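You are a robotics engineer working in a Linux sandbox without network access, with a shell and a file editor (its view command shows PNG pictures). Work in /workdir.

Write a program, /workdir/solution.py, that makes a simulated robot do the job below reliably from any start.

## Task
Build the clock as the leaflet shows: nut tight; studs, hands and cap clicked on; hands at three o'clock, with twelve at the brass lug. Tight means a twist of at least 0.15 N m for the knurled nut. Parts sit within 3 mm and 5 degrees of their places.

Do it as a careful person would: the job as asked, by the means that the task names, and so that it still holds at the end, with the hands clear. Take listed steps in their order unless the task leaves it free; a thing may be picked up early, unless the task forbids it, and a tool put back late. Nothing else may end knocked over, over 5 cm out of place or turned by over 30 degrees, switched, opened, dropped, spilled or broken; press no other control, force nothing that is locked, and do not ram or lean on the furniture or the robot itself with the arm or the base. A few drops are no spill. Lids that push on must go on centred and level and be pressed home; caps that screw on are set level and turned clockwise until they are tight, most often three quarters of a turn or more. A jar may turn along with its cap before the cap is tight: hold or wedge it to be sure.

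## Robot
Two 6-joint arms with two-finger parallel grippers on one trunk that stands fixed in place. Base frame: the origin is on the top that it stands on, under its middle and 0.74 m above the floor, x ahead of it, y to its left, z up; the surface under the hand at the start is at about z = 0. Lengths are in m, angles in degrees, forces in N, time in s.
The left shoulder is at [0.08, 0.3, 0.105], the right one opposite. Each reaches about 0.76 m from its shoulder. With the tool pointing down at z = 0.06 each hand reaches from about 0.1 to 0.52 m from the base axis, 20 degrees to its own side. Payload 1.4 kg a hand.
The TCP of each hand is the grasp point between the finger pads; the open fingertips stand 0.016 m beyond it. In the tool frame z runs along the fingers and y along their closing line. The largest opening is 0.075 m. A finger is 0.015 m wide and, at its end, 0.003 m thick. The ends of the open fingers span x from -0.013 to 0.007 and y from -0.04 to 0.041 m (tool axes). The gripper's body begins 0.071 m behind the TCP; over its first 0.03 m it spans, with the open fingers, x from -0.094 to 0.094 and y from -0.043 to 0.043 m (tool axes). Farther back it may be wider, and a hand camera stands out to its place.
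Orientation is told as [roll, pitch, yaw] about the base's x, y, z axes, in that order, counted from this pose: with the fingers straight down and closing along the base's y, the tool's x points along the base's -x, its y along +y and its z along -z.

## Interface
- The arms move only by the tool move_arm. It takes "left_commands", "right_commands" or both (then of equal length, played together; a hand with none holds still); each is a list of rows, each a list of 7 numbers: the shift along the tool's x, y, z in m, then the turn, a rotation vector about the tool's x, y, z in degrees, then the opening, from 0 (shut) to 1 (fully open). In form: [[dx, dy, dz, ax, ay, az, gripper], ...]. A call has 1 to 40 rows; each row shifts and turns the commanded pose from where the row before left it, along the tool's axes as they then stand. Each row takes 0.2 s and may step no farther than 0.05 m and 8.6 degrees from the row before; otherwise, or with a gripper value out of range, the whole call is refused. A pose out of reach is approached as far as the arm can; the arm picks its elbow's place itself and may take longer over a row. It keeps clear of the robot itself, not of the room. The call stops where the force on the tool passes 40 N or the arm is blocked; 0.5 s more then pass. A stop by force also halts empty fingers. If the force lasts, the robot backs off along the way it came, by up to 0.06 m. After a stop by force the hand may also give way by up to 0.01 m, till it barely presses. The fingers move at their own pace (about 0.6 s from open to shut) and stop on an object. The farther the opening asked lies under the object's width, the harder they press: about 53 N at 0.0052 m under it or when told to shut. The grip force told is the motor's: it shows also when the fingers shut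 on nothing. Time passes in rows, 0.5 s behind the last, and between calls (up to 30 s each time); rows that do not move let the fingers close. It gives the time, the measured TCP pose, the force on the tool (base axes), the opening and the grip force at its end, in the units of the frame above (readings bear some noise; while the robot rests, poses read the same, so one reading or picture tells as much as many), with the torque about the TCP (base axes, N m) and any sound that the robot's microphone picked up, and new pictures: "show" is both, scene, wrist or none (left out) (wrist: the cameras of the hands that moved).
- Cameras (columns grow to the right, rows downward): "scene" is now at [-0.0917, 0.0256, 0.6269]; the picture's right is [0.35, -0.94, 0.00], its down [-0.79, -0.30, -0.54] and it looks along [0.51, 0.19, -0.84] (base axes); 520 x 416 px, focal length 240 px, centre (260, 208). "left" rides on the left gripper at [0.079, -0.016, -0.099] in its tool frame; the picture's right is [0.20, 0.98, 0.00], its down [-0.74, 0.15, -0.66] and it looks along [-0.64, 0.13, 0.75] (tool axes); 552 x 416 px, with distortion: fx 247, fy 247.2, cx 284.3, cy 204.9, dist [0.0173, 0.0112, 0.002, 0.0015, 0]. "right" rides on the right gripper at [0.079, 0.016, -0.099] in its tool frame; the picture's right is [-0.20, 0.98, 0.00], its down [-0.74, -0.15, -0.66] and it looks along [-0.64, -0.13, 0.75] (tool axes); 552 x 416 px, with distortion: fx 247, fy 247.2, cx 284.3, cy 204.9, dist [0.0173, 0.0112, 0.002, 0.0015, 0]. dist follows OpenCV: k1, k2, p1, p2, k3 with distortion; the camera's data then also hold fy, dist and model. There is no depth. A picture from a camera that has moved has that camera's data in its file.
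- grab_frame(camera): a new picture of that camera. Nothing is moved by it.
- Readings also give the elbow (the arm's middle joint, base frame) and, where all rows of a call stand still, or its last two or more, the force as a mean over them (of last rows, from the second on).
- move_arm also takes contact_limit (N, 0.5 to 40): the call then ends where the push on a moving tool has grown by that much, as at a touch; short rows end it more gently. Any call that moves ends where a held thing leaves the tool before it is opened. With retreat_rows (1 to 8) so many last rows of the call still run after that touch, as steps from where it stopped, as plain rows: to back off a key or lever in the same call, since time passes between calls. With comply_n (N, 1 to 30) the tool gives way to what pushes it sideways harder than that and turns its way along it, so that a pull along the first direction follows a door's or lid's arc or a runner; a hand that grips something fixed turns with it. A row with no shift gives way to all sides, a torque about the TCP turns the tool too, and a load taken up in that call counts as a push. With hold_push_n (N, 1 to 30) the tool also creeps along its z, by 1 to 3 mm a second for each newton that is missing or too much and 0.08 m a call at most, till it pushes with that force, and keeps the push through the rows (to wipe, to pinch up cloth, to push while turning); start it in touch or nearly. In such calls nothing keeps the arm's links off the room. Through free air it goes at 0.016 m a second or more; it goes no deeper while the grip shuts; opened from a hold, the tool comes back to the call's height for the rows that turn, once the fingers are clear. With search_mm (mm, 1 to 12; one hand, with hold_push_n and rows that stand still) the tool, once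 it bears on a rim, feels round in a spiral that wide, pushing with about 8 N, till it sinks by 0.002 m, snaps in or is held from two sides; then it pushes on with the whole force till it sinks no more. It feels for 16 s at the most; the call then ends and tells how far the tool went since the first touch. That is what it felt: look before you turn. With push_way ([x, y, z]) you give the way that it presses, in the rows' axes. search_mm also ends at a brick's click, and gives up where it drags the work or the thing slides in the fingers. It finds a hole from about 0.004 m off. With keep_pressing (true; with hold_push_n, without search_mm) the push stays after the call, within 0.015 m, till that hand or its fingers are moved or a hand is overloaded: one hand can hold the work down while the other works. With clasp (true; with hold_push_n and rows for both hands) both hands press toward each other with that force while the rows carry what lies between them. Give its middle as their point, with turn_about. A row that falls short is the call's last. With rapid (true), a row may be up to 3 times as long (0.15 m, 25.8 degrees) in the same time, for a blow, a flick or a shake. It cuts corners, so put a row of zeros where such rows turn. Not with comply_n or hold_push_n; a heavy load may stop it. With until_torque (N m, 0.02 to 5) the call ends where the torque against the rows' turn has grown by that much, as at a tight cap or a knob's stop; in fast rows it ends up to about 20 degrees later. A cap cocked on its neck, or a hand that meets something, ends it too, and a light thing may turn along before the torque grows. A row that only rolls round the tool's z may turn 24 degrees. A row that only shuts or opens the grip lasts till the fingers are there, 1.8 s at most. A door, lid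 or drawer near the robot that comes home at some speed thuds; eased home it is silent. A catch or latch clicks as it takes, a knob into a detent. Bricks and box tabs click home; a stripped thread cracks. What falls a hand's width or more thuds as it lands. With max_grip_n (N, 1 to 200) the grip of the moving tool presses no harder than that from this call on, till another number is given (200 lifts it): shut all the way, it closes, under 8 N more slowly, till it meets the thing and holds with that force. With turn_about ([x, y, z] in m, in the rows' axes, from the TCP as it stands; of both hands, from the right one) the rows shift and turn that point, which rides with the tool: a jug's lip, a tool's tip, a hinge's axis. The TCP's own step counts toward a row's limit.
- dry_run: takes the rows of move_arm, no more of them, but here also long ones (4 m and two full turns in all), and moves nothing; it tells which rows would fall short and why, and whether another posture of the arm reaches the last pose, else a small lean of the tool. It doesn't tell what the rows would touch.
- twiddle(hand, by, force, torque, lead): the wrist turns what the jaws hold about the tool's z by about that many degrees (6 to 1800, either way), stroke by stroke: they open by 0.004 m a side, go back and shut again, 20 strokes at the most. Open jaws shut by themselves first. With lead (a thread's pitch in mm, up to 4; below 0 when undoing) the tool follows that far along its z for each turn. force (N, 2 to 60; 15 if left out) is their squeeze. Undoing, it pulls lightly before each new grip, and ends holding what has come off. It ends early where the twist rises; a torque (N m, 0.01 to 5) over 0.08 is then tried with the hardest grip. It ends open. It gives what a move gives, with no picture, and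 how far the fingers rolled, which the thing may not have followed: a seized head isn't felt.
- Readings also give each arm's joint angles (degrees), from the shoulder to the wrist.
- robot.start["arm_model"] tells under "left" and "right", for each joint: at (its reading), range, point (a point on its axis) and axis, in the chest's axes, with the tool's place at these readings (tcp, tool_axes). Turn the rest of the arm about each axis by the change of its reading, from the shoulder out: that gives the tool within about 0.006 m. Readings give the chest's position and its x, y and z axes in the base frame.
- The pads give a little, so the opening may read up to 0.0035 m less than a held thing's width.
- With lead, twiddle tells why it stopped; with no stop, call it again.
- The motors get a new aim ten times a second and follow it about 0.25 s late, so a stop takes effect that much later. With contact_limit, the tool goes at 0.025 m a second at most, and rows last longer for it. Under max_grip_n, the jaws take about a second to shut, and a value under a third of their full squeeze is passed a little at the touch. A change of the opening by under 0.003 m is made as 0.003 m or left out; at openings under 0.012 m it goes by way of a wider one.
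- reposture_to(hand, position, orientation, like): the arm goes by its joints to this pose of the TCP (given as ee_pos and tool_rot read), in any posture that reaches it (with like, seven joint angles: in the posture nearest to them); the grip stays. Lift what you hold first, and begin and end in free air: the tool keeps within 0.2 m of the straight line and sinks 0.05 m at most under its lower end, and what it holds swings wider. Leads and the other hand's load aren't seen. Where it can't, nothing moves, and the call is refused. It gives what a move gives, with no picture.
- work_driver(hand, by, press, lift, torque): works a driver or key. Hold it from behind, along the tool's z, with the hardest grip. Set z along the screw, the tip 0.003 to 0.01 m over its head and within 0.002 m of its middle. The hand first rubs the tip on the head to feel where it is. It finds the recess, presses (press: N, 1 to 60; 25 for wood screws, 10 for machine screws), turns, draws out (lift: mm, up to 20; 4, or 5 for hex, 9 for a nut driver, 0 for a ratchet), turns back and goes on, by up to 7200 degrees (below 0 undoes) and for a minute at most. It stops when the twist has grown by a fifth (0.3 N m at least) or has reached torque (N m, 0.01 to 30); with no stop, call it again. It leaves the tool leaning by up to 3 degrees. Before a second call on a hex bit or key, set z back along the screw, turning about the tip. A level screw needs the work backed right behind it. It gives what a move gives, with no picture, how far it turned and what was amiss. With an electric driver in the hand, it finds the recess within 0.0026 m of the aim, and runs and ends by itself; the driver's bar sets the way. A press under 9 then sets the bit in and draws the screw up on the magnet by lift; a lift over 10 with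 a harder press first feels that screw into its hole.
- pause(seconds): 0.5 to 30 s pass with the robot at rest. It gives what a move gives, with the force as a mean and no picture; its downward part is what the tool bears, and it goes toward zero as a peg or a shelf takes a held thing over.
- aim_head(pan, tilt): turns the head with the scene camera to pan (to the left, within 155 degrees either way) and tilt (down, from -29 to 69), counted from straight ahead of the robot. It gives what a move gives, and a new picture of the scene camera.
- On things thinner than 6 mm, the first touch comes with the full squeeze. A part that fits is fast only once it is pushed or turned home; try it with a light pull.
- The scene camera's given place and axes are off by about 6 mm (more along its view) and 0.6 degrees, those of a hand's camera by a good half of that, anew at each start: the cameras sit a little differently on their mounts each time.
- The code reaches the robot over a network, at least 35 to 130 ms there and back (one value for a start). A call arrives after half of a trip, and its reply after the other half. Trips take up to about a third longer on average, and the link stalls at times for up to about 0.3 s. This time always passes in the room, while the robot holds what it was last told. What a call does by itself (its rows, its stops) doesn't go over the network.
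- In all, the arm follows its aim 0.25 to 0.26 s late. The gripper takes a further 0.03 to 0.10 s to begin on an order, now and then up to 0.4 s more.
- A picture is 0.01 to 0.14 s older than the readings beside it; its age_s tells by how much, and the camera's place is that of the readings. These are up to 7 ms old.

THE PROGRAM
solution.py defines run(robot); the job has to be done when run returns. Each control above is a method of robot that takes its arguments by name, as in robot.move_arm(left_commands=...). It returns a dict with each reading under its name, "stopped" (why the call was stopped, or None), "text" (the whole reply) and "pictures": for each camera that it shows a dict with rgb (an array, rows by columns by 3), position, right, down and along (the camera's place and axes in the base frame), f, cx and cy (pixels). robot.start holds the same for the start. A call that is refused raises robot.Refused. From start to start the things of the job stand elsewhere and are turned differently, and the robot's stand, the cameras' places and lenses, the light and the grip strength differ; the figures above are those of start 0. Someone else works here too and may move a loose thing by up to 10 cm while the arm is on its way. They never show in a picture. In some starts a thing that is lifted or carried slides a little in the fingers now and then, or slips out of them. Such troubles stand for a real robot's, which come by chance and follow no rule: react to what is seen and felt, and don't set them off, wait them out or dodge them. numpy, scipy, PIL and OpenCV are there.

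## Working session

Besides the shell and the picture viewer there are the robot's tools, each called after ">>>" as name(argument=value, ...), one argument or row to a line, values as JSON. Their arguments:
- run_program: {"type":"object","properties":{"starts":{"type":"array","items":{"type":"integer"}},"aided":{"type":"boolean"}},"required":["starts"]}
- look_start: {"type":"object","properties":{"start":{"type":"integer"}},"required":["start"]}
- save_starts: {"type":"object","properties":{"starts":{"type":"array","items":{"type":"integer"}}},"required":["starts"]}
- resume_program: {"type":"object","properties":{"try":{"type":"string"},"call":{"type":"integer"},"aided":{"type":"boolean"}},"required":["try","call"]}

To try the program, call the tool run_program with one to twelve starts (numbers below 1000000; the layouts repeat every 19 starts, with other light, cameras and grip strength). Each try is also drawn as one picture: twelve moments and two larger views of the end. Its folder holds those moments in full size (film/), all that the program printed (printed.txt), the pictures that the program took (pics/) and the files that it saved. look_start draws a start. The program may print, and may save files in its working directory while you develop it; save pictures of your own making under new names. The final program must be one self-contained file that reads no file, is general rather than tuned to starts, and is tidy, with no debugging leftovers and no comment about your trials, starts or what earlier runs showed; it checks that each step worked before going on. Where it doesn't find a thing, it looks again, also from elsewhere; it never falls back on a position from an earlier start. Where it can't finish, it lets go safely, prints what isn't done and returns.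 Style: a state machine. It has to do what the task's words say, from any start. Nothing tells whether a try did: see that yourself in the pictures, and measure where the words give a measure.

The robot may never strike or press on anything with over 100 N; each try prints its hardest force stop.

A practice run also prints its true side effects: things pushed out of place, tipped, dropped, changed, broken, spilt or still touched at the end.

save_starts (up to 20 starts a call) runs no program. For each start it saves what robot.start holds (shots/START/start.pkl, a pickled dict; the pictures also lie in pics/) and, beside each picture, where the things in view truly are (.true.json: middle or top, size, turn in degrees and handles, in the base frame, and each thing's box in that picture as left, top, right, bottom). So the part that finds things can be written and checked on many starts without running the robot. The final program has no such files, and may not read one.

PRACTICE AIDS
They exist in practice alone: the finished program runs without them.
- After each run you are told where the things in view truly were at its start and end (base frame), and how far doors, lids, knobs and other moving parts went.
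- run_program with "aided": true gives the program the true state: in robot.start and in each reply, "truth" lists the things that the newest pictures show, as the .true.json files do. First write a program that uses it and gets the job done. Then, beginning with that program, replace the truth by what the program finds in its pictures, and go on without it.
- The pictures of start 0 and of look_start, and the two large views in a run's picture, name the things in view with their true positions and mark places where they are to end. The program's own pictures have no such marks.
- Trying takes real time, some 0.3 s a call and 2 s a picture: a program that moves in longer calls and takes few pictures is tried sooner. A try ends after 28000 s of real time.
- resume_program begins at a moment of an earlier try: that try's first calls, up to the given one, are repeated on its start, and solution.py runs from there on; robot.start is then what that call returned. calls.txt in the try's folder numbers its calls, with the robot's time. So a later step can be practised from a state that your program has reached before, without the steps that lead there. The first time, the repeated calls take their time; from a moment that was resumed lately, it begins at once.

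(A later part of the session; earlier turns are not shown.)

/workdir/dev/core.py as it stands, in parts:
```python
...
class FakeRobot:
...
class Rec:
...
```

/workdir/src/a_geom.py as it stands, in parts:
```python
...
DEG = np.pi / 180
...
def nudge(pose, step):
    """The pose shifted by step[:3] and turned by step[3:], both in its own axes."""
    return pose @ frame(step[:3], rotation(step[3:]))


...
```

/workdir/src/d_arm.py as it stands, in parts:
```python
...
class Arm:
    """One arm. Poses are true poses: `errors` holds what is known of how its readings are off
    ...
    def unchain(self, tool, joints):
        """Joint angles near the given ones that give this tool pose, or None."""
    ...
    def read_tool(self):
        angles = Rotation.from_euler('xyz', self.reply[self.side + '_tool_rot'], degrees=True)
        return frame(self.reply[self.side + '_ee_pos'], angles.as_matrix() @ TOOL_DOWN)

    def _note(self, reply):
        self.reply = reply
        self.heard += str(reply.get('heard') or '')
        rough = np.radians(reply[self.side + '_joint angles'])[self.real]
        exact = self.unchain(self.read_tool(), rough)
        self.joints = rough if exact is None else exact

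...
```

```bash
cd /workdir; for d in runs/023*; do echo $d; grep -v -e settle -e travel -e taken $d/log.txt | tail -n +14 | cut -c1-200 | tail -70; done
```

```text
runs/023_start0
[50] see movement 0.84 343 [ 0.3  -1.04 -0.29 -0.01 -0.01  0.21] T<[328.   2.  27.] -21.0 0 [ 0. 53.]>
[59] grip left tip [329.9   1.4   2.8] F [0.8, -0.2, 0.9] T [0.07, 0.02, 0.03] open 55.0 53.10
[60] see movement 0.70 373 [-0.59 -0.23 -0.49 -0.   -0.04 -0.13] T<[330.   1.  27.] -21.0 0 [ 0. 53.]>
[60] held [-3.1 -0.  17.8] [-179.9   -0.2 -179.8]
[61] ===== SET_ON movement t=115
[63] clock 0.81 [-0.4   1.33 -0.69 -0.    0.18  0.16] T<[307. 150.  21.] -90.0 0 [ 0. 41.]>
[63] in hand 0.92 370 px 2.17 [-1.14 -0.04  2.72  0.39  0.55  0.09] T<[284. 148.  61.] -90.0 0 [34. 88.]>
[63] mark left case 0.81 [-0.4   1.33 -0.69 -0.    0.18  0.16]
[65]   above 9 12.24 [-0.52 -0.18]
[66]   down 9 8.36 [-0.67  0.03] [0.7, 0.1, 4.4]
[67] clock 0.84 [-0.39 -0.55 -0.74 -0.02  0.16 -0.11] T<[307. 150.  21.] -90.0 0 [ 0. 41.]>
[67] in hand 0.90 370 px 0.16 [ 0.   -0.07  0.08  0.08  0.25  0.17] T<[282. 151.  46.] -90.0 1 [19. 73.]>
[67]   caught [-0.62  0.6 ] dz 0.44
[72]   above 9 11.76 [0.57 0.02]
[73]   down 9 7.69 [ 2.02 -0.58] [0.8, 0.6, 3.5]
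[74] clock 0.82 [-0.6  -0.61 -0.67  0.08  0.15 -0.13] T<[307. 150.  21.] -90.0 0 [ 0. 41.]>
[74] in hand 0.88 371 px 0.11 [-0.06 -0.01  0.17  0.13  0.25  0.1 ] T<[284. 150.  45.] -90.0 1 [18. 72.]>
[74]   caught [ 1.71 -0.03] dz 1.19
[80]   above 9 12.85 [-1.21 -0.12]
[81]   down 9 8.59 [-1.39 -1.34] [0.0, 0.4, 2.7]
[82] clock 0.82 [-1.03 -1.18 -0.73  0.03  0.1  -0.3 ] T<[307. 150.  21.] -90.0 0 [ 0. 41.]>
[82] in hand 0.90 372 px 0.10 [-0.01 -0.05  0.09  0.14  0.18  0.14] T<[282. 150.  46.] -90.0 1 [19. 73.]>
[82]   caught [-0.54 -0.12] dz 0.22
[85]   above 9 12.35 [-0.39 -0.12]
[86]   down 9 8.55 [ 0.84 -1.95] [1.4, -0.3, 2.9]
[87] clock 0.81 [-0.72 -0.74 -0.68  0.02  0.13 -0.17] T<[307. 150.  21.] -90.0 0 [ 0. 41.]>
[87] in hand 0.89 373 px 0.08 [-0.05 -0.01  0.15  0.14  0.31  0.04] T<[284. 149.  46.] -90.0 1 [19. 73.]>
[87]   caught [ 1.3  -1.17] dz 0.31
[89]   above 9 11.46 [-2.47  0.41]
[90]   down 9 8.49 [-1.44 -0.18] [0.6, 0.1, 3.0]
[91] clock 0.82 [-0.28 -0.04 -0.67  0.01  0.12 -0.04] T<[307. 150.  21.] -90.0 0 [ 0. 41.]>
[91] in hand 0.90 372 px 0.08 [ 0.01 -0.04  0.05  0.12  0.29  0.08] T<[281. 150.  46.] -90.0 1 [19. 73.]>
[91]   caught [-1.46 -0.11] dz 0.37
[95]   above 9 12.58 [-0.35  0.48]
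[96]   down 9 7.72 [ 1.31 -0.11] [0.2, -0.3, 1.9]
[97] clock 0.81 [-0.42  0.07 -0.55  0.06  0.13 -0.07] T<[307. 150.  21.] -90.0 0 [ 0. 41.]>
[97] in hand 0.88 373 px 0.09 [-0.07 -0.01  0.18  0.14  0.33  0.03] T<[284. 150.  45.] -90.0 1 [18. 72.]>
[97]   caught [ 0.76 -0.24] dz 1.27
[100]   above 9 12.16 [-0.96  1.59]
[101]   down 9 9.00 [1.77 1.38] [-0.4, -0.6, 0.9]
[102] clock 0.77 [-0.62  0.32 -0.39  0.01  0.15 -0.28] T<[307. 150.  21.] -90.0 0 [ 0. 41.]>
[102] in hand 0.86 371 px 0.07 [-0.02 -0.06  0.04  0.2   0.06  0.08] T<[284. 152.  46.] -90.0 1 [19. 73.]>
[102]   caught [2.23 1.11] dz 0.15
[108]   above 9 13.04 [-3.45 -0.74]
[109]   down 9 8.64 [-2.76 -1.73] [0.3, -0.5, 4.0]
[110] clock 0.79 [-0.77 -0.49 -0.66  0.07  0.15 -0.29] T<[307. 150.  21.] -90.0 0 [ 0. 41.]>
[110] in hand 0.90 372 px 0.18 [ 0.06 -0.06 -0.01  0.11  0.52  0.06] T<[280. 149.  46.] -90.0 1 [19. 73.]>
[110]   caught [-2.2  -1.18] dz 0.24
[112]   above 9 11.90 [-0.87  1.03]
[113]   down 9 8.46 [ 1.23 -0.79] [1.4, -0.3, 3.0]
[114] clock 0.77 [-0.48  0.05 -0.64 -0.03  0.2  -0.22] T<[307. 150.  21.] -90.0 0 [ 0. 41.]>
[114] in hand 0.88 373 px 0.09 [-0.09 -0.01  0.17  0.19  0.38  0.01] T<[284. 150.  46.] -90.0 1 [19. 73.]>
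[114]   caught [ 1.34 -0.81] dz 0.44
[118]   above 9 12.66 [-3.19  1.9 ]
[119]   down 9 8.78 [-2.91  1.93] [1.0, 0.0, 3.6]
[120] clock 0.79 [-0.29  0.02 -0.37  0.01  0.16 -0.18] T<[307. 150.  21.] -90.0 0 [ 0. 41.]>
[120] in hand 0.89 372 px 0.08 [-0.15 -0.02  0.23  0.12  0.32  0.  ] T<[279. 153.  46.] -90.0 1 [19. 73.]>
[120]   caught [-2.94  1.94] dz 0.39
[125]   above 9 11.90 [ 0.14 -0.2 ]
[126]   down 9 8.07 [ 1.   -1.29] [0.4, 0.8, 3.2]
[127] clock 0.79 [-0.63 -0.32 -0.86  0.06  0.22 -0.29] T<[307. 150.  21.] -90.0 0 [ 0. 41.]>
[127] in hand 0.88 372 px 0.11 [-0.1  -0.01  0.16  0.16  0.48 -0.01] T<[284. 150.  46.] -90.0 0 [19. 72.]>
[127]   caught [ 1.15 -0.95] dz 0.61
[131]   above 9 11.40 [-0.83  1.02]
[132]   down 9 8.64 [0.49 0.73] [-1.5, 1.0, 2.3]
[133] clock 0.79 [-0.61 -0.12 -0.75  0.09  0.18 -0.25] T<[307. 150.  21.] -90.0 0 [ 0. 41.]>
[133] in hand 0.86 371 px 0.13 [-0.09 -0.03  0.13  0.22  0.45  0.01] T<[283. 152.  46.] -90.0 1 [19. 73.]>
[133]   caught [0.95 0.92] dz 0.15
[133] SETBACK movement the movement does not go on
[133] ===== RECOVER movement t=184
runs/023_start15
[298] seat 0.98 16 [ 0.06 -0.28]
[298] mark left case 0.84 [ 1.42 -2.71 -0.81 -0.38 -0.07 -0.17]
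[300]   above 7 10.17 [-0.05 -0.58]
[301]   down 7 0.99 [ 0.8  -0.86] [0.4, 0.1, -0.4]
[301] ===== SNAP stud at 3 t=498
[302]   push 8 [-0.52  0.23 -1.2 ] [-0.1, -0.1, 7.4] 
[303]   push 13 [-0.64  0.15 -2.07] [-0.2, -0.7, 12.8] 
[304]   push 18 [-1.06  0.18 -2.52] [0.9, -2.2, 18.1] 
[305]   push 22 [-0.82  0.55 -3.02] [0.8, -1.5, 20.6] 
[308] ===== PRESS stud at 3 t=507
[312]   push 10 [-0.74  0.15  1.37] [1.5, -0.8, 11.9] 
[313]   push 20 [-0.43  0.73 -0.4 ] [0.6, -0.7, 18.7] 
[314]   ~ move_arm heard: snap
[314]   push 26 [-1.24  1.62 -2.92] [1.2, -1.0, 24.7] snap
[315] ===== INSPECT stud at 3 t=516
[317] clock 0.87 [-0.58 -0.53 -0.04 -0.21  0.02 -0.07] T<[309. 150.  21.] -91.0 0 [ 0. 41.]>
[317] inspect stud at 3 0.83 [ 0.53 -0.45  0.   -0.    0.    0.  ] T<[288.  87.  40.] -79.0 0 [34. 45.]>
[317] ===== CHOOSE stud at 3 t=517
[317] ===== PICK stud at 6 t=517
[319] see stud at 6 0.97 36 [ 2.84  0.37 -0.02  0.   -0.   -0.34] T<[195. -65.  22.] -101.0 0 [16. 27.]>
[323] grip left tip [195.4 -68.9  19. ] F [0.4, 0.3, 0.0] T [-0.02, -0.01, 0.0] open 12.6 59.90
[324] see stud at 6 1.00 15 [-0.19  0.09 -0.    0.   -0.   -0.3 ] T<[196. -65.  22.] -101.0 0 [16. 27.]>
[324] held [ 0.2  0.3 18. ] [-179.9    0.1 -147.8]
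[325] ===== SET_ON stud at 6 t=526
[327] clock 0.85 [-0.84 -1.19  0.14 -0.05  0.25 -0.05] T<[309. 150.  21.] -91.0 0 [ 0. 41.]>
[327] in hand 0.64 15 px 0.10 [ 0.19  0.01 -0.25 -0.    0.12 -0.  ] T<[224. 152.  66.] -74.0 1 [60. 72.]>
[327] seat 1.00 18 [-0.52 -0.04]
[327] mark left case 0.85 [-0.84 -1.19  0.14 -0.05  0.25 -0.05]
[330]   above 7 9.72 [-0.37  0.31]
[331]   down 7 1.87 [ 0.8  -0.28] [0.3, 0.9, 0.6]
[331] ===== SNAP stud at 6 t=535
[332]   push 8 [ 0.04 -0.19 -0.65] [0.0, -1.0, 8.9] 
[333]   push 13 [-0.35 -0.21 -0.97] [-0.6, -1.0, 12.3] 
[334]   push 18 [-0.62  0.26 -1.53] [0.1, -0.6, 17.6] 
[335]   ~ move_arm heard: snap
[335]   push 22 [-0.7   0.07 -2.66] [1.1, -2.0, 20.6] snap
[338] ===== INSPECT stud at 6 t=543
[340] clock 0.86 [-0.11  0.3   0.3   0.06  0.3   0.1 ] T<[308. 150.  21.] -91.0 0 [ 0. 41.]>
[340] inspect stud at 6 0.88 [-0.01 -0.12  0.01  0.    0.    0.01] T<[224. 152.  40.] -73.0 0 [34. 45.]>
[340] ===== CHOOSE stud at 6 t=544
[340] ===== PICK stud at 9 t=544
[342] see stud at 9 0.97 36 [ 2.44  0.72 -0.02  0.   -0.   -0.42] T<[ 187. -108.   22.] -101.0 0 [16. 27.]>
[347] grip left tip [ 186.8 -111.3   19.3] F [-0.4, 0.6, 0.3] T [0.02, -0.02, -0.02] open 12.6 59.60
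[348] see stud at 9 1.00 14 [ 0.19  0.31  0.    0.   -0.   -0.05] T<[ 186. -109.   22.] -101.0 0 [16. 27.]>
[348] held [-0.7  0.4 18.3] [-179.8    0.2 -151.1]
[349] ===== SET_ON stud at 9 t=554
[351] clock 0.73 [-1.    3.46 -1.07  0.28  0.4   0.62] T<[308. 150.  21.] -91.0 0 [ 0. 41.]>
[351] in hand 0.64 14 px 0.13 [ 0.2   0.01 -0.18 -0.    0.   -0.01] T<[290. 211.  68.] -49.0 1 [62. 73.]>
[351] seat 1.00 18 [0.29 0.19]
[351] mark left case 0.73 [-1.    3.46 -1.07  0.28  0.4   0.62]
[354]   above 7 9.64 [ 0.52 -0.01]
[355]   down 7 1.72 [ 0.91 -0.44] [0.0, -1.5, 0.9]
[355] ===== SNAP stud at 9 t=564
[356]   push 8 [ 0.07 -0.15 -1.23] [-0.2, 0.6, 6.5] 
[357]   push 13 [-0.44 -0.32 -1.8 ] [1.2, -1.1, 10.4] 
[358]   ~ move_arm heard: snap
[358]   push 18 [-0.38 -0.26 -3.33] [1.9, -1.6, 15.0] snap
[361] ===== INSPECT stud at 9 t=571
[363] clock 0.88 [-0.41 -0.82 -0.74  0.51  0.32 -0.42] T<[308. 150.  21.] -91.0 0 [ 0. 41.]>
[363] inspect stud at 9 0.89 [ 0.5   0.67  0.01 -0.    0.    0.15] T<[289. 215.  40.] -49.0 0 [34. 45.]>
[363] ===== CHOOSE stud at 9 t=572
[363] ===== PICK hour hand t=572
[366] see hour hand 1.00 92 [-0.1  -1.01 -0.04 -0.   -0.   -0.03] T<[289.  -8.  19.] -101.0 0 [16. 22.]>
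[375] grip right tip [290.6   8.8  18.3] F [-0.3, -1.3, 0.0] T [-0.02, 0.03, 0.03] open 15.2 60.20
[376] see hour hand 0.94 80 [ 0.16 -0.66 -0.02 -0.   -0.01 -0.68] T<[289.  -8.  19.] -102.0 0 [16. 22.]>
[376] held [ 0.5  0.2 17.3] [-179.9   -0.     0.8]
[377] ===== HAND_OVER hour hand t=591
[379] put right tip [123.9 136.2   5.3] F [0.8, -0.6, 3.2] T [0.01, 0.03, 0.01] open 15.2 59.80
[381] SETBACK hour hand the right hand cannot reach the place
[381] ===== RECOVER hour hand t=600
```

```bash
cd /workdir/dev; ls -l --time-style=full-iso ../runs/023_start*/ck_0_SURVEY.pkl ../runs/023_start*/log.txt | awk '{print $7,$9}'; cat > t21.py <<'E'
from core import *
def track(run,side='left'):
    r=Rec(run); rb=FakeRobot(int(r.dir.split('start')[-1])); a=Arm(rb,side); aim=a.read_tool(); out=[]; qa=a.joints
    for i,(n,kw,rep) in enumerate(r.calls,1):
        if n=='move_arm' and side+'_commands' in kw:
            for row in kw[side+'_commands']:
                aim=nudge(aim,np.r_[row[:3],np.radians(row[3:6])])
            a._note(rep)
            if rep['stopped']: aim=a.read_tool()
            qa=a.unchain(aim,a.joints)
            out.append((i,len(kw[side+'_commands']),qa,a.joints,np.array(rep[side+'_force']),rep['time_s']))
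    return a,out
if __name__=='__main__':
    a,out=track(sys.argv[1]); np.set_printoptions(precision=2,floatmode='fixed',sign=' ')
    for p,o in zip(out,out[1:]):
        if int(sys.argv[2])<=o[0]<=int(sys.argv[3]): print(o[0],o[1],'dcmd',(o[2]-p[2])[:5]/DEG,'dq',(o[3]-p[3])[:5]/DEG,'lag',(o[2]-o[3])[:5]/DEG,'Fz',o[4][2])
E
python t21.py 023_start0 50 101
```

```text
13:41:06.963982878 ../runs/023_start0/ck_0_SURVEY.pkl
13:44:05.422194791 ../runs/023_start0/log.txt
13:41:06.929760104 ../runs/023_start15/ck_0_SURVEY.pkl
13:53:42.398782617 ../runs/023_start15/log.txt
51 4 dcmd [-0.09  1.97  5.87 -7.84  0.00] dq [-0.05  1.88  6.12 -8.00  0.00] lag [ 0.02  0.08  0.07 -0.05  0.50] Fz 1.0
52 1 dcmd [ 0.01  0.56  1.14 -1.65  0.25] dq [-0.02  0.45  1.28 -1.82  0.03] lag [ 0.06  0.19 -0.07  0.12  0.72] Fz 2.0
53 1 dcmd [ 0.02  0.35  0.47 -0.73  0.23] dq [ 0.07  0.47  0.20 -0.40  0.75] lag [ 0.01  0.07  0.20 -0.20  0.19] Fz 0.6
54 1 dcmd [-0.01 -0.03  0.11 -0.13 -0.14] dq [-0.12 -0.08  0.63 -0.62 -0.19] lag [ 0.11  0.12 -0.32  0.29  0.24] Fz -0.1
55 1 dcmd [ 0.05  0.01 -0.20  0.18 -0.05] dq [ 0.09  0.01 -0.01  0.04  0.09] lag [ 0.07  0.12 -0.50  0.44  0.10] Fz -0.2
56 1 dcmd [ 0.00  0.01 -0.20  0.17 -0.10] dq [ 0.01 -0.01 -0.00  0.11 -0.04] lag [ 0.06  0.14 -0.70  0.50  0.04] Fz -1.0
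57 1 dcmd [-0.01  0.01 -0.20  0.11 -0.08] dq [ 0.08  0.02 -0.68  0.43 -0.02] lag [-0.03  0.14 -0.22  0.17 -0.02] Fz -0.6
58 1 dcmd [-0.04  0.00  0.14 -0.11 -0.07] dq [-0.18  0.05  0.19 -0.11  0.06] lag [ 0.11  0.09 -0.26  0.18 -0.15] Fz -0.7
59 3 dcmd [ 0.00 -0.00  0.00 -0.00  0.00] dq [ 0.15 -0.08  0.17 -0.18  0.03] lag [-0.04  0.17 -0.43  0.36 -0.18] Fz 0.9
61 3 dcmd [ 0.10 -1.32 -2.68  3.93  0.13] dq [ 0.04 -0.78 -2.22  3.72 -0.05] lag [ 0.02 -0.38 -0.89  0.57  0.00] Fz -1.5
62 22 dcmd [-13.01 -17.45  20.29  -3.05  -0.20] dq [-12.97 -17.56  19.16  -2.32  -0.26] lag [-0.02 -0.27  0.24 -0.16  0.07] Fz 0.4
64 1 dcmd [ 0.20 -0.32  1.72 -1.70  0.59] dq [ 0.16 -0.19  1.91 -2.02  0.50] lag [ 0.02 -0.41  0.05  0.16  0.16] Fz -0.1
65 1 dcmd [ 0.01  0.23  0.94 -1.27  0.08] dq [ 0.02 -0.08  1.04 -1.19  0.01] lag [ 0.02 -0.10 -0.06  0.08  0.23] Fz 0.0
66 6 dcmd [ 0.00  0.71  1.32 -2.03 -0.00] dq [-0.05  0.12  0.78 -1.03 -0.04] lag [ 0.06  0.50  0.48 -0.91  0.27] Fz 4.4
68 1 dcmd [ 0.03 -0.61 -1.45  2.05  0.00] dq [ 0.10 -0.05 -0.30  0.85  0.07] lag [-0.01 -0.06 -0.66  0.29  0.20] Fz 0.1
69 1 dcmd [-0.01  0.07 -0.34  0.10  0.06] dq [-0.00  0.01 -0.55  0.18 -0.03] lag [-0.01 -0.00 -0.46  0.22  0.29] Fz 0.1
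70 1 dcmd [-0.01  0.07 -0.07  0.01  0.08] dq [-0.01  0.03 -0.01 -0.02 -0.00] lag [-0.01  0.04 -0.52  0.25  0.37] Fz -0.7
71 1 dcmd [-0.00  0.05 -0.07  0.03  0.08] dq [ 0.00  0.00  0.00  0.00  0.00] lag [-0.01  0.09 -0.58  0.28  0.44] Fz -1.5
72 1 dcmd [-0.00  0.05 -0.06  0.02  0.08] dq [ 0.14  0.04 -0.03 -0.03  0.59] lag [-0.16  0.10 -0.62  0.33 -0.07] Fz -0.1
73 6 dcmd [-0.00  0.71  1.31 -2.03  0.00] dq [-0.02  0.20  0.68 -1.33  0.02] lag [-0.14  0.61  0.02 -0.37 -0.09] Fz 3.5
75 1 dcmd [ 0.22 -0.97 -1.00  1.97  0.00] dq [ 0.02 -0.08 -0.12  0.96 -0.08] lag [ 0.06 -0.28 -0.86  0.64 -0.01] Fz -0.6
76 1 dcmd [ 0.04 -0.16 -0.17  0.20 -0.19] dq [ 0.13  0.01 -0.43  0.34  0.05] lag [-0.04 -0.44 -0.60  0.50 -0.25] Fz -1.0
77 1 dcmd [-0.03 -0.16  0.05  0.03 -0.21] dq [-0.05 -0.45  0.06 -0.06 -0.21] lag [-0.02 -0.15 -0.61  0.59 -0.25] Fz -1.5
78 1 dcmd [-0.01  0.07  0.02  0.06 -0.11] dq [-0.06 -0.01  0.03 -0.03 -0.00] lag [ 0.03 -0.07 -0.62  0.67 -0.36] Fz -0.4
79 1 dcmd [ 0.02  0.07  0.00  0.07 -0.11] dq [-0.22  0.06 -0.04  0.05 -0.50] lag [ 0.26 -0.06 -0.58  0.69  0.03] Fz -0.5
80 1 dcmd [ 0.13  0.04  0.02  0.04  0.14] dq [ 0.14  0.02 -0.08  0.34  0.31] lag [ 0.25 -0.04 -0.47  0.39 -0.14] Fz -0.9
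81 6 dcmd [ 0.06  0.74  1.38 -2.15 -0.01] dq [ 0.27  0.13  0.83 -1.27  0.06] lag [ 0.04  0.57  0.07 -0.50 -0.21] Fz 2.7
83 1 dcmd [-0.17 -0.61 -1.44  2.05  0.00] dq [-0.22  0.03 -0.62  1.13 -0.07] lag [ 0.09 -0.07 -0.74  0.42 -0.14] Fz -1.8
84 1 dcmd [-0.05  0.00 -0.10 -0.05 -0.01] dq [ 0.09 -0.06 -0.22 -0.03  0.06] lag [-0.05 -0.01 -0.63  0.41 -0.21] Fz -0.9
85 1 dcmd [-0.10  0.03  0.01 -0.03 -0.04] dq [-0.16  0.02 -0.02  0.00 -0.00] lag [ 0.01  0.01 -0.60  0.38 -0.24] Fz -0.2
86 6 dcmd [-0.00  0.71  1.31 -2.03 -0.00] dq [ 0.16  0.35  0.45 -1.16 -0.03] lag [-0.16  0.37  0.27 -0.49 -0.21] Fz 2.9
88 1 dcmd [ 0.01 -1.17 -0.76  1.93  0.00] dq [-0.10 -0.34 -0.02  1.03 -0.03] lag [-0.05 -0.46 -0.47  0.40 -0.18] Fz -1.3
89 1 dcmd [-0.05 -0.21  0.08 -0.02 -0.01] dq [ 0.02 -0.16  0.00  0.07  0.05] lag [-0.12 -0.51 -0.39  0.31 -0.24] Fz 0.1
90 6 dcmd [-0.00  0.72  1.32 -2.03 -0.00] dq [-0.11  0.05  0.62 -1.12 -0.21] lag [-0.01  0.16  0.31 -0.60 -0.03] Fz 3.0
92 1 dcmd [-0.14 -0.32 -1.81  2.12 -0.00] dq [-0.10 -0.06 -0.79  1.16 -0.06] lag [-0.04 -0.09 -0.70  0.35  0.02] Fz -1.4
93 1 dcmd [-0.02  0.08 -0.08 -0.03  0.10] dq [ 0.04  0.07 -0.08 -0.08  0.05] lag [-0.10 -0.09 -0.70  0.40  0.07] Fz 0.4
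94 1 dcmd [-0.04  0.04 -0.03  0.01  0.07] dq [-0.00 -0.01 -0.02  0.02 -0.00] lag [-0.14 -0.04 -0.71  0.38  0.15] Fz -0.1
95 1 dcmd [-0.04  0.04 -0.03 -0.00  0.08] dq [ 0.03 -0.06 -0.04  0.02  0.27] lag [-0.21  0.06 -0.70  0.36 -0.05] Fz -1.0
96 6 dcmd [ 0.00  0.71  1.32 -2.03  0.00] dq [-0.03  0.21  0.85 -1.59  0.06] lag [-0.18  0.56 -0.24 -0.07 -0.11] Fz 1.9
98 1 dcmd [-0.08 -0.99 -0.98  1.97 -0.00] dq [ 0.09 -0.29 -0.16  1.12 -0.02] lag [-0.35 -0.14 -1.05  0.77 -0.09] Fz -1.6
99 1 dcmd [-0.13 -0.03 -0.18  0.19 -0.08] dq [-0.04  0.05 -0.28  0.23 -0.00] lag [-0.44 -0.22 -0.96  0.74 -0.17] Fz -1.7
100 1 dcmd [-0.11 -0.05 -0.04  0.08 -0.08] dq [-0.34  0.03 -0.26  0.31 -0.27] lag [-0.21 -0.30 -0.74  0.51  0.03] Fz -2.6
101 6 dcmd [-0.00  0.72  1.32 -2.03 -0.00] dq [-0.21  0.10  0.55 -1.32  0.02] lag [-0.00  0.32  0.03 -0.20  0.00] Fz 0.9
```

```bash
cd /workdir && ls && wc -l src/*.py dev/* && cat src/a_geom.py src/b_vision.py
```

```text
dev
pics
runs
shots
solution.py
src
start0
   101 src/a_geom.py
   214 src/b_vision.py
   141 src/c_models.py
    41 src/c_survey.py
   319 src/d_arm.py
   215 src/e_bench.py
   123 src/f_rig.py
   386 src/g_job.py
    97 dev/base.py
    43 dev/board.pkl
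     3 dev/build.sh
    82 dev/case.pkl
   102 dev/core.py
     7 dev/layouts.py
    18 dev/mont.py
    85 dev/rec.py
     5 dev/show.py
     7 dev/sub.py
    25 dev/t1.py
     8 dev/t10.py
    44 dev/t11.py
    15 dev/t12.py
     9 dev/t13.py
    14 dev/t14.py
    16 dev/t15.py
     7 dev/t16.py
    24 dev/t17.py
    30 dev/t18.py
    16 dev/t19.py
    28 dev/t2.py
    12 dev/t20.py
    16 dev/t21.py
    25 dev/t3.py
     7 dev/t4.py
    32 dev/t5.py
    30 dev/t6.py
    43 dev/t7.py
    15 dev/t8.py
    22 dev/t9.py
    61 dev/vis0.py
    25 dev/x1.py
    25 dev/x2.py
    15 dev/x3.py
    16 dev/x4.py
   105 dev/x5.py
    79 dev/x6.py
    64 dev/x6lib.py
    18 dev/x7.py
    92 dev/xcommon.py
  2927 total
from collections import namedtuple
from enum import Enum, auto
from itertools import product

import cv2
import numpy as np
from scipy.spatial.transform import Rotation

MM = 0.001
DEG = np.pi / 180
UP = np.array([0, 0, 1.0])
TOOL_DOWN = np.diag([-1.0, 1.0, -1.0])


# ---------------------------------------------------------------- geometry

def rotation(vector):
    return cv2.Rodrigues(np.asarray(vector, float))[0]


def rotation_vector(matrix):
    return Rotation.from_matrix(matrix[:3, :3]).as_rotvec()


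def frame(place=(0, 0, 0), axes=np.eye(3)):
    pose = np.eye(4)
    pose[:3, :3], pose[:3, 3] = axes, place
    return pose


def shift(x=0.0, y=0.0, z=0.0):
    return frame((x, y, z))


def turn(x=0.0, y=0.0, z=0.0):
    return frame(axes=rotation((x, y, z)))


def at(x, y, z=0.0, yaw=0.0):
    """A level pose, given in mm and degrees."""
    return shift(x * MM, y * MM, z * MM) @ turn(z=yaw * DEG)


def inverse(pose):
    return frame(-pose[:3, :3].T @ pose[:3, 3], pose[:3, :3].T)


def carry(pose, points):
    return np.asarray(points, float) @ pose[:3, :3].T + pose[:3, 3]


def nudge(pose, step):
    """The pose shifted by step[:3] and turned by step[3:], both in its own axes."""
    return pose @ frame(step[:3], rotation(step[3:]))


def difference(start, end):
    """The step that nudges start to end."""
    between = inverse(start) @ end
    return np.r_[between[:3, 3], rotation_vector(between)]


def heading(pose):
    return np.arctan2(pose[1, 0], pose[0, 0])


def tilt(pose):
    return float(np.arccos(np.clip(pose[2, 2], -1, 1)))


def levelled(pose):
    return frame(pose[:3, 3]) @ turn(z=heading(pose))


def level(yaw):
    return np.array([np.cos(yaw), np.sin(yaw), 0.0])


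def wrap(angle, period=2 * np.pi):
    return (angle + period / 2) % period - period / 2


def norm(vector):
    return float(np.linalg.norm(vector))


def post_gaps(balls, posts):
    """The least distance between balls (x, y, z, radius) and upright cylinders (x, y, radius, top)."""
    across = np.linalg.norm(balls[:, None, :2] - posts[:, :2], axis=2) - posts[:, 2]
    above = balls[:, 2:3] - posts[:, 3]
    return (np.hypot(np.maximum(across, 0), np.maximum(above, 0)) - balls[:, 3:]).min(initial=1)


def ball_gaps(balls, others):
    return (np.linalg.norm(balls[:, None, :3] - others[:, :3], axis=2) - balls[:, 3:] - others[:, 3]).min()


def square_up(columns):
    u, _, vt = np.linalg.svd(np.array(columns, float).T)
    return u @ vt


# ---------------------------------------------------------------- pictures

class Picture:
    """One camera picture, colour-balanced on the green table top, with its lens and pose."""

    def __init__(self, data):
        self.pose = frame(data['position'], square_up([data['right'], data['down'], data['along']]))
        self.focal = np.array([data['f'], data.get('fy', data['f'])], float)
        self.middle = np.array([data['cx'], data['cy']]) - 0.5
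        self.lens = np.array(data.get('dist', [0] * 5), float)
        raw = np.asarray(data['rgb'], np.float32)
        self.height, self.width = raw.shape[:2]
        self.rgb = cv2.GaussianBlur(raw * self._balance(raw), (0, 0), 0.6)
        self.cover = []
        self._slopes = None

    @staticmethod
    def _balance(raw):
        pixels = cv2.blur(raw, (5, 5))[::4, ::4].reshape(-1, 3) + 1
        tint = np.log(pixels[:, [0, 2]] / pixels[:, [1]])
        green = (pixels[:, 1] > 45) & (tint.sum(1) < -0.25) & (tint.max(1) < 0.02) & (tint.min(1) > -0.55)
        if green.sum() < 200:
            return np.ones(3, np.float32)
        return (PAINT['table'] / np.median(pixels[green] / pixels[green][:, [1]], 0)
                / np.percentile(pixels[green, 1], 70)).astype(np.float32)

    def project(self, points):
        local = (np.asarray(points, float) - self.pose[:3, 3]) @ self.pose[:3, :3]
        x, y = np.moveaxis(local[..., :2] / np.maximum(local[..., 2:], 0.005), -1, 0)
        k1, k2, p1, p2, k3 = self.lens
        r2 = np.minimum(x * x + y * y, 4)
        gain = 1 + r2 * (k1 + r2 * (k2 + r2 * k3))
        return np.stack([x * gain + 2 * p1 * x * y + p2 * (r2 + 2 * x * x),
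                         y * gain + 2 * p2 * x * y + p1 * (r2 + 2 * y * y)], -1) * self.focal + self.middle

    def on_plane(self, pixels, z):
        """Where the rays through these pixels meet the level plane at height z."""
        flat = (np.asarray(pixels, float).reshape(-1, 1, 2) - self.middle) / self.focal
        flat = cv2.undistortPoints(flat, np.eye(3), self.lens).reshape(-1, 2)
        rays = np.c_[flat, np.ones(len(flat))] @ self.pose[:3, :3].T
        return self.pose[:3, 3] + rays * ((z - self.pose[2, 3]) / np.minimum(rays[:, 2:], -1e-3))

    def inside(self, pixels, border=3):
        return ((pixels >= border) & (pixels < [self.width - border, self.height - border])).all(-1)

    def sample(self, pixels, image=None):
        grid = pixels.astype(np.float32)
        return cv2.remap(self.rgb if image is None else image, grid[..., 0], grid[..., 1],
                         cv2.INTER_LINEAR, borderMode=cv2.BORDER_REPLICATE)

    def slopes(self):
        """Colour gradients along columns and rows, relative to the local brightness."""
        if self._slopes is None:
            soft = cv2.GaussianBlur(self.rgb, (0, 0), 1.2)
            level = soft.mean(2, keepdims=True) + 8
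            self._slopes = np.dstack([np.gradient(soft, axis=1), np.gradient(soft, axis=0)]) / level
        return self._slopes


# ---------------------------------------------------------------- fitting models to pictures

Solid = namedtuple('Solid', 'corners paint traced convex', defaults=(True, True))
Edges = namedtuple('Edges', 'points pixels normals probes paints')
Fit = namedtuple('Fit', 'pose quality count weight')


def fill(mask, outline, value):
    cv2.fillPoly(mask, [np.round(np.clip(outline, -3000, 3000) * 16).astype(np.int32)], value, shift=4)


def silhouette(picture, points, convex=True):
    """The outline of a convex solid or of a flat polygon, as indices and as pixels."""
    pixels = picture.project(points)
    if convex:
        order = cv2.convexHull(pixels.astype(np.float32), returnPoints=False)[:, 0]
    else:
        order = np.arange(len(pixels))[::1 if cv2.contourArea(pixels.astype(np.float32), True) > 0 else -1]
    return order, pixels[order]


def cover_mask(picture):
    """Pixels that the gripper hides, or may hide."""
    mask = np.zeros((picture.height, picture.width), np.uint8)
    for points in picture.cover:
        fill(mask, silhouette(picture, points)[1], 1)
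    return cv2.dilate(mask, np.ones((5, 5), np.uint8)) > 0


def colour_probe(inner, outer):
    """Weights on R, G, B that give about 1 for the step between two paints, whatever the light."""
    lighter = np.clip(np.log(inner.sum() / outer.sum()), -1, 1)
    probe = inner / norm(inner) - outer / norm(outer) + 0.12 * lighter
    return probe * ((inner + outer).mean() / 2 + 8) / (probe @ (inner - outer))


def visible_edges(picture, solids, pose, ground='table', spacing=2.0):
    """Points on the outlines of convex solids, painted in their order, with the colour step at each."""
    labels = np.zeros((picture.height, picture.width), np.uint8)
    outlines = []
    for number, solid in enumerate(solids, 1):
        order, outline = silhouette(picture, carry(pose, solid.corners), solid.convex)
        fill(labels, outline, number)
        outlines.append((solid.corners[order], outline))
    if picture.cover:
        labels[cover_mask(picture)] = 255
    paints = [ground] + [solid.paint for solid in solids]
    found = []
    for number, (solid, (corners, outline)) in enumerate(zip(solids, outlines), 1):
        if not solid.traced:
            continue
        sides = np.roll(outline, -1, 0) - outline
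        lengths = np.hypot(*sides.T) + 1e-9
        ends = np.cumsum(lengths)
        along = np.arange(spacing / 2, min(ends[-1], 3000), spacing)
        side = np.searchsorted(ends, along)
        share = (1 - (ends[side] - along) / lengths[side])[:, None]
        points = corners[side] * (1 - share) + np.roll(corners, -1, 0)[side] * share
        normals = sides[side, ::-1] * [1, -1] / lengths[side, None]
        pixels = picture.project(carry(pose, points))
        shown = picture.inside(pixels, 4)
        points, pixels, normals = points[shown], pixels[shown], normals[shown]
        inner, outer = (labels[tuple(np.round(pixels + reach * normals).astype(int).T[::-1])] for reach in (-1, 2))
        for behind in np.unique(outer[(inner == number) & (outer < number)]):
            other = paints[behind]
            if other is not None and other != solid.paint:
                pick = (inner == number) & (outer == behind)
                probe = colour_probe(PAINT[solid.paint], PAINT[other])
                found.append((points[pick], pixels[pick], normals[pick], np.tile(probe, (pick.sum(), 1)),
                              np.full(pick.sum(), number - 1)))
    if not found:
        return None
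    return Edges(*map(np.concatenate, zip(*found)))


def edge_offsets(picture, edges, pixels, window):
    """How far along its normal each edge lies from where it is expected, and how plain it is."""
    steps = np.arange(-2 * window - 2, 2 * window + 2.1, 0.5)
    colours = picture.sample(pixels[:, None] + steps[:, None] * edges.normals[:, None])
    profile = np.einsum('nsc,nc->ns', colours, edges.probes)
    level = colours.mean(2)
    step = profile[:, :-4] - profile[:, 4:]
    before, here, after = step[:, :-2], step[:, 1:-1], step[:, 2:]
    strength = here / ((level[:, 1:-5] + level[:, 5:-1]) / 2 + 8)
    where = steps[3:-3] + 0.25 * (before - after) / np.minimum(before + after - 2 * here, -1e-6)
    plain = np.where((here >= before) & (here > after), np.clip(strength / 0.4, 0, 1), 0)
    best = np.argmax(plain ** 2 * np.exp(-0.5 * np.minimum((where / window) ** 2, 50)), 1)
    rows = np.arange(len(best))
    return np.clip(where[rows, best], -50, 50), plain[rows, best]


def slide(picture, edges, reach):
    """The shift in the picture, within reach pixels, that best lays the edges on it, and its score."""
    slopes = np.pad(picture.slopes(), ((reach, reach), (reach, reach), (0, 0)))
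    total = np.zeros((2 * reach + 1, 2 * reach + 1), np.float32)
    chosen = np.arange(0, len(edges.pixels), 1 + len(edges.pixels) // 250)
    for i in chosen:
        column, row = np.round(edges.pixels[i]).astype(int)
        weights = -np.outer(edges.normals[i], edges.probes[i]).ravel().astype(np.float32)
        total += np.clip(slopes[row:row + 2 * reach + 1, column:column + 2 * reach + 1] @ weights / 0.14, 0, 1)
    row, column = np.unravel_index(total.argmax(), total.shape)
    return np.array([column - reach, row - reach], float), total.max() / len(chosen)


def fit_model(picture, solids, guess, spread, reach=0, ground='table'):
    """The pose of a model, near a guess that may be off by spread (three shifts, three turns)."""
    spread = np.asarray(spread, float)
    step = np.zeros(6)

    def linearise(edges):
        pixels = picture.project(carry(nudge(guess, step * spread), edges.points))
        moved = [picture.project(carry(nudge(guess, (step + 0.01 * unit) * spread), edges.points))
                 for unit in np.eye(6)]
        return pixels, np.stack(moved, -1) / 0.01 - pixels[..., None] / 0.01

    if reach:
        edges = visible_edges(picture, solids, guess, ground)
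        if edges is None:
            return Fit(guess, 0.0, 0, np.zeros((6, 6)))
        offset, _ = slide(picture, edges, reach)
        motion = linearise(edges)[1].mean(0)
        step = motion.T @ np.linalg.solve(motion @ motion.T + 0.25 * np.eye(2), offset)
    for window in (4, 3, 2, 1.5, 1, 1):
        edges = visible_edges(picture, solids, nudge(guess, step * spread), ground)
        if edges is None:
            return Fit(guess, 0.0, 0, np.zeros((6, 6)))
        pixels, motion = linearise(edges)
        offsets, plain = edge_offsets(picture, edges, pixels, window)
        rates = np.einsum('nk,nkj->nj', edges.normals, motion)
        change = np.zeros(6)
        for _ in range(5):
            misfit = offsets - rates @ change
            weights = plain ** 2 / (1 + (misfit / (0.6 * window)) ** 2) ** 2
            weight = rates.T * weights @ rates
            change = np.linalg.solve(weight + np.eye(6), rates.T @ (weights * offsets) - step)
        step = step + change
    quality = float(np.mean(np.minimum(1.5 * plain, 1) * (np.abs(misfit) < 1.2)))
    return Fit(nudge(guess, step * spread), quality, len(plain), weight / np.outer(spread, spread))



def recognise(picture, solids, guesses, spread, reach, ground='table'):
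    """The best fit from the three most promising of many guesses."""
    def promise(guess):
        edges = visible_edges(picture, solids, guess, ground)
        return 0 if edges is None else slide(picture, edges, reach)[1] * min(1, len(edges.pixels) / 20)

    guesses = sorted(guesses, key=promise, reverse=True)[:3]
    return max((fit_model(picture, solids, guess, spread, reach, ground) for guess in guesses),
               key=lambda fit: fit.quality)


def turnings(pose, step, span=180):
    return [pose @ turn(z=angle * DEG) for angle in np.arange(-span, span, step)]
```

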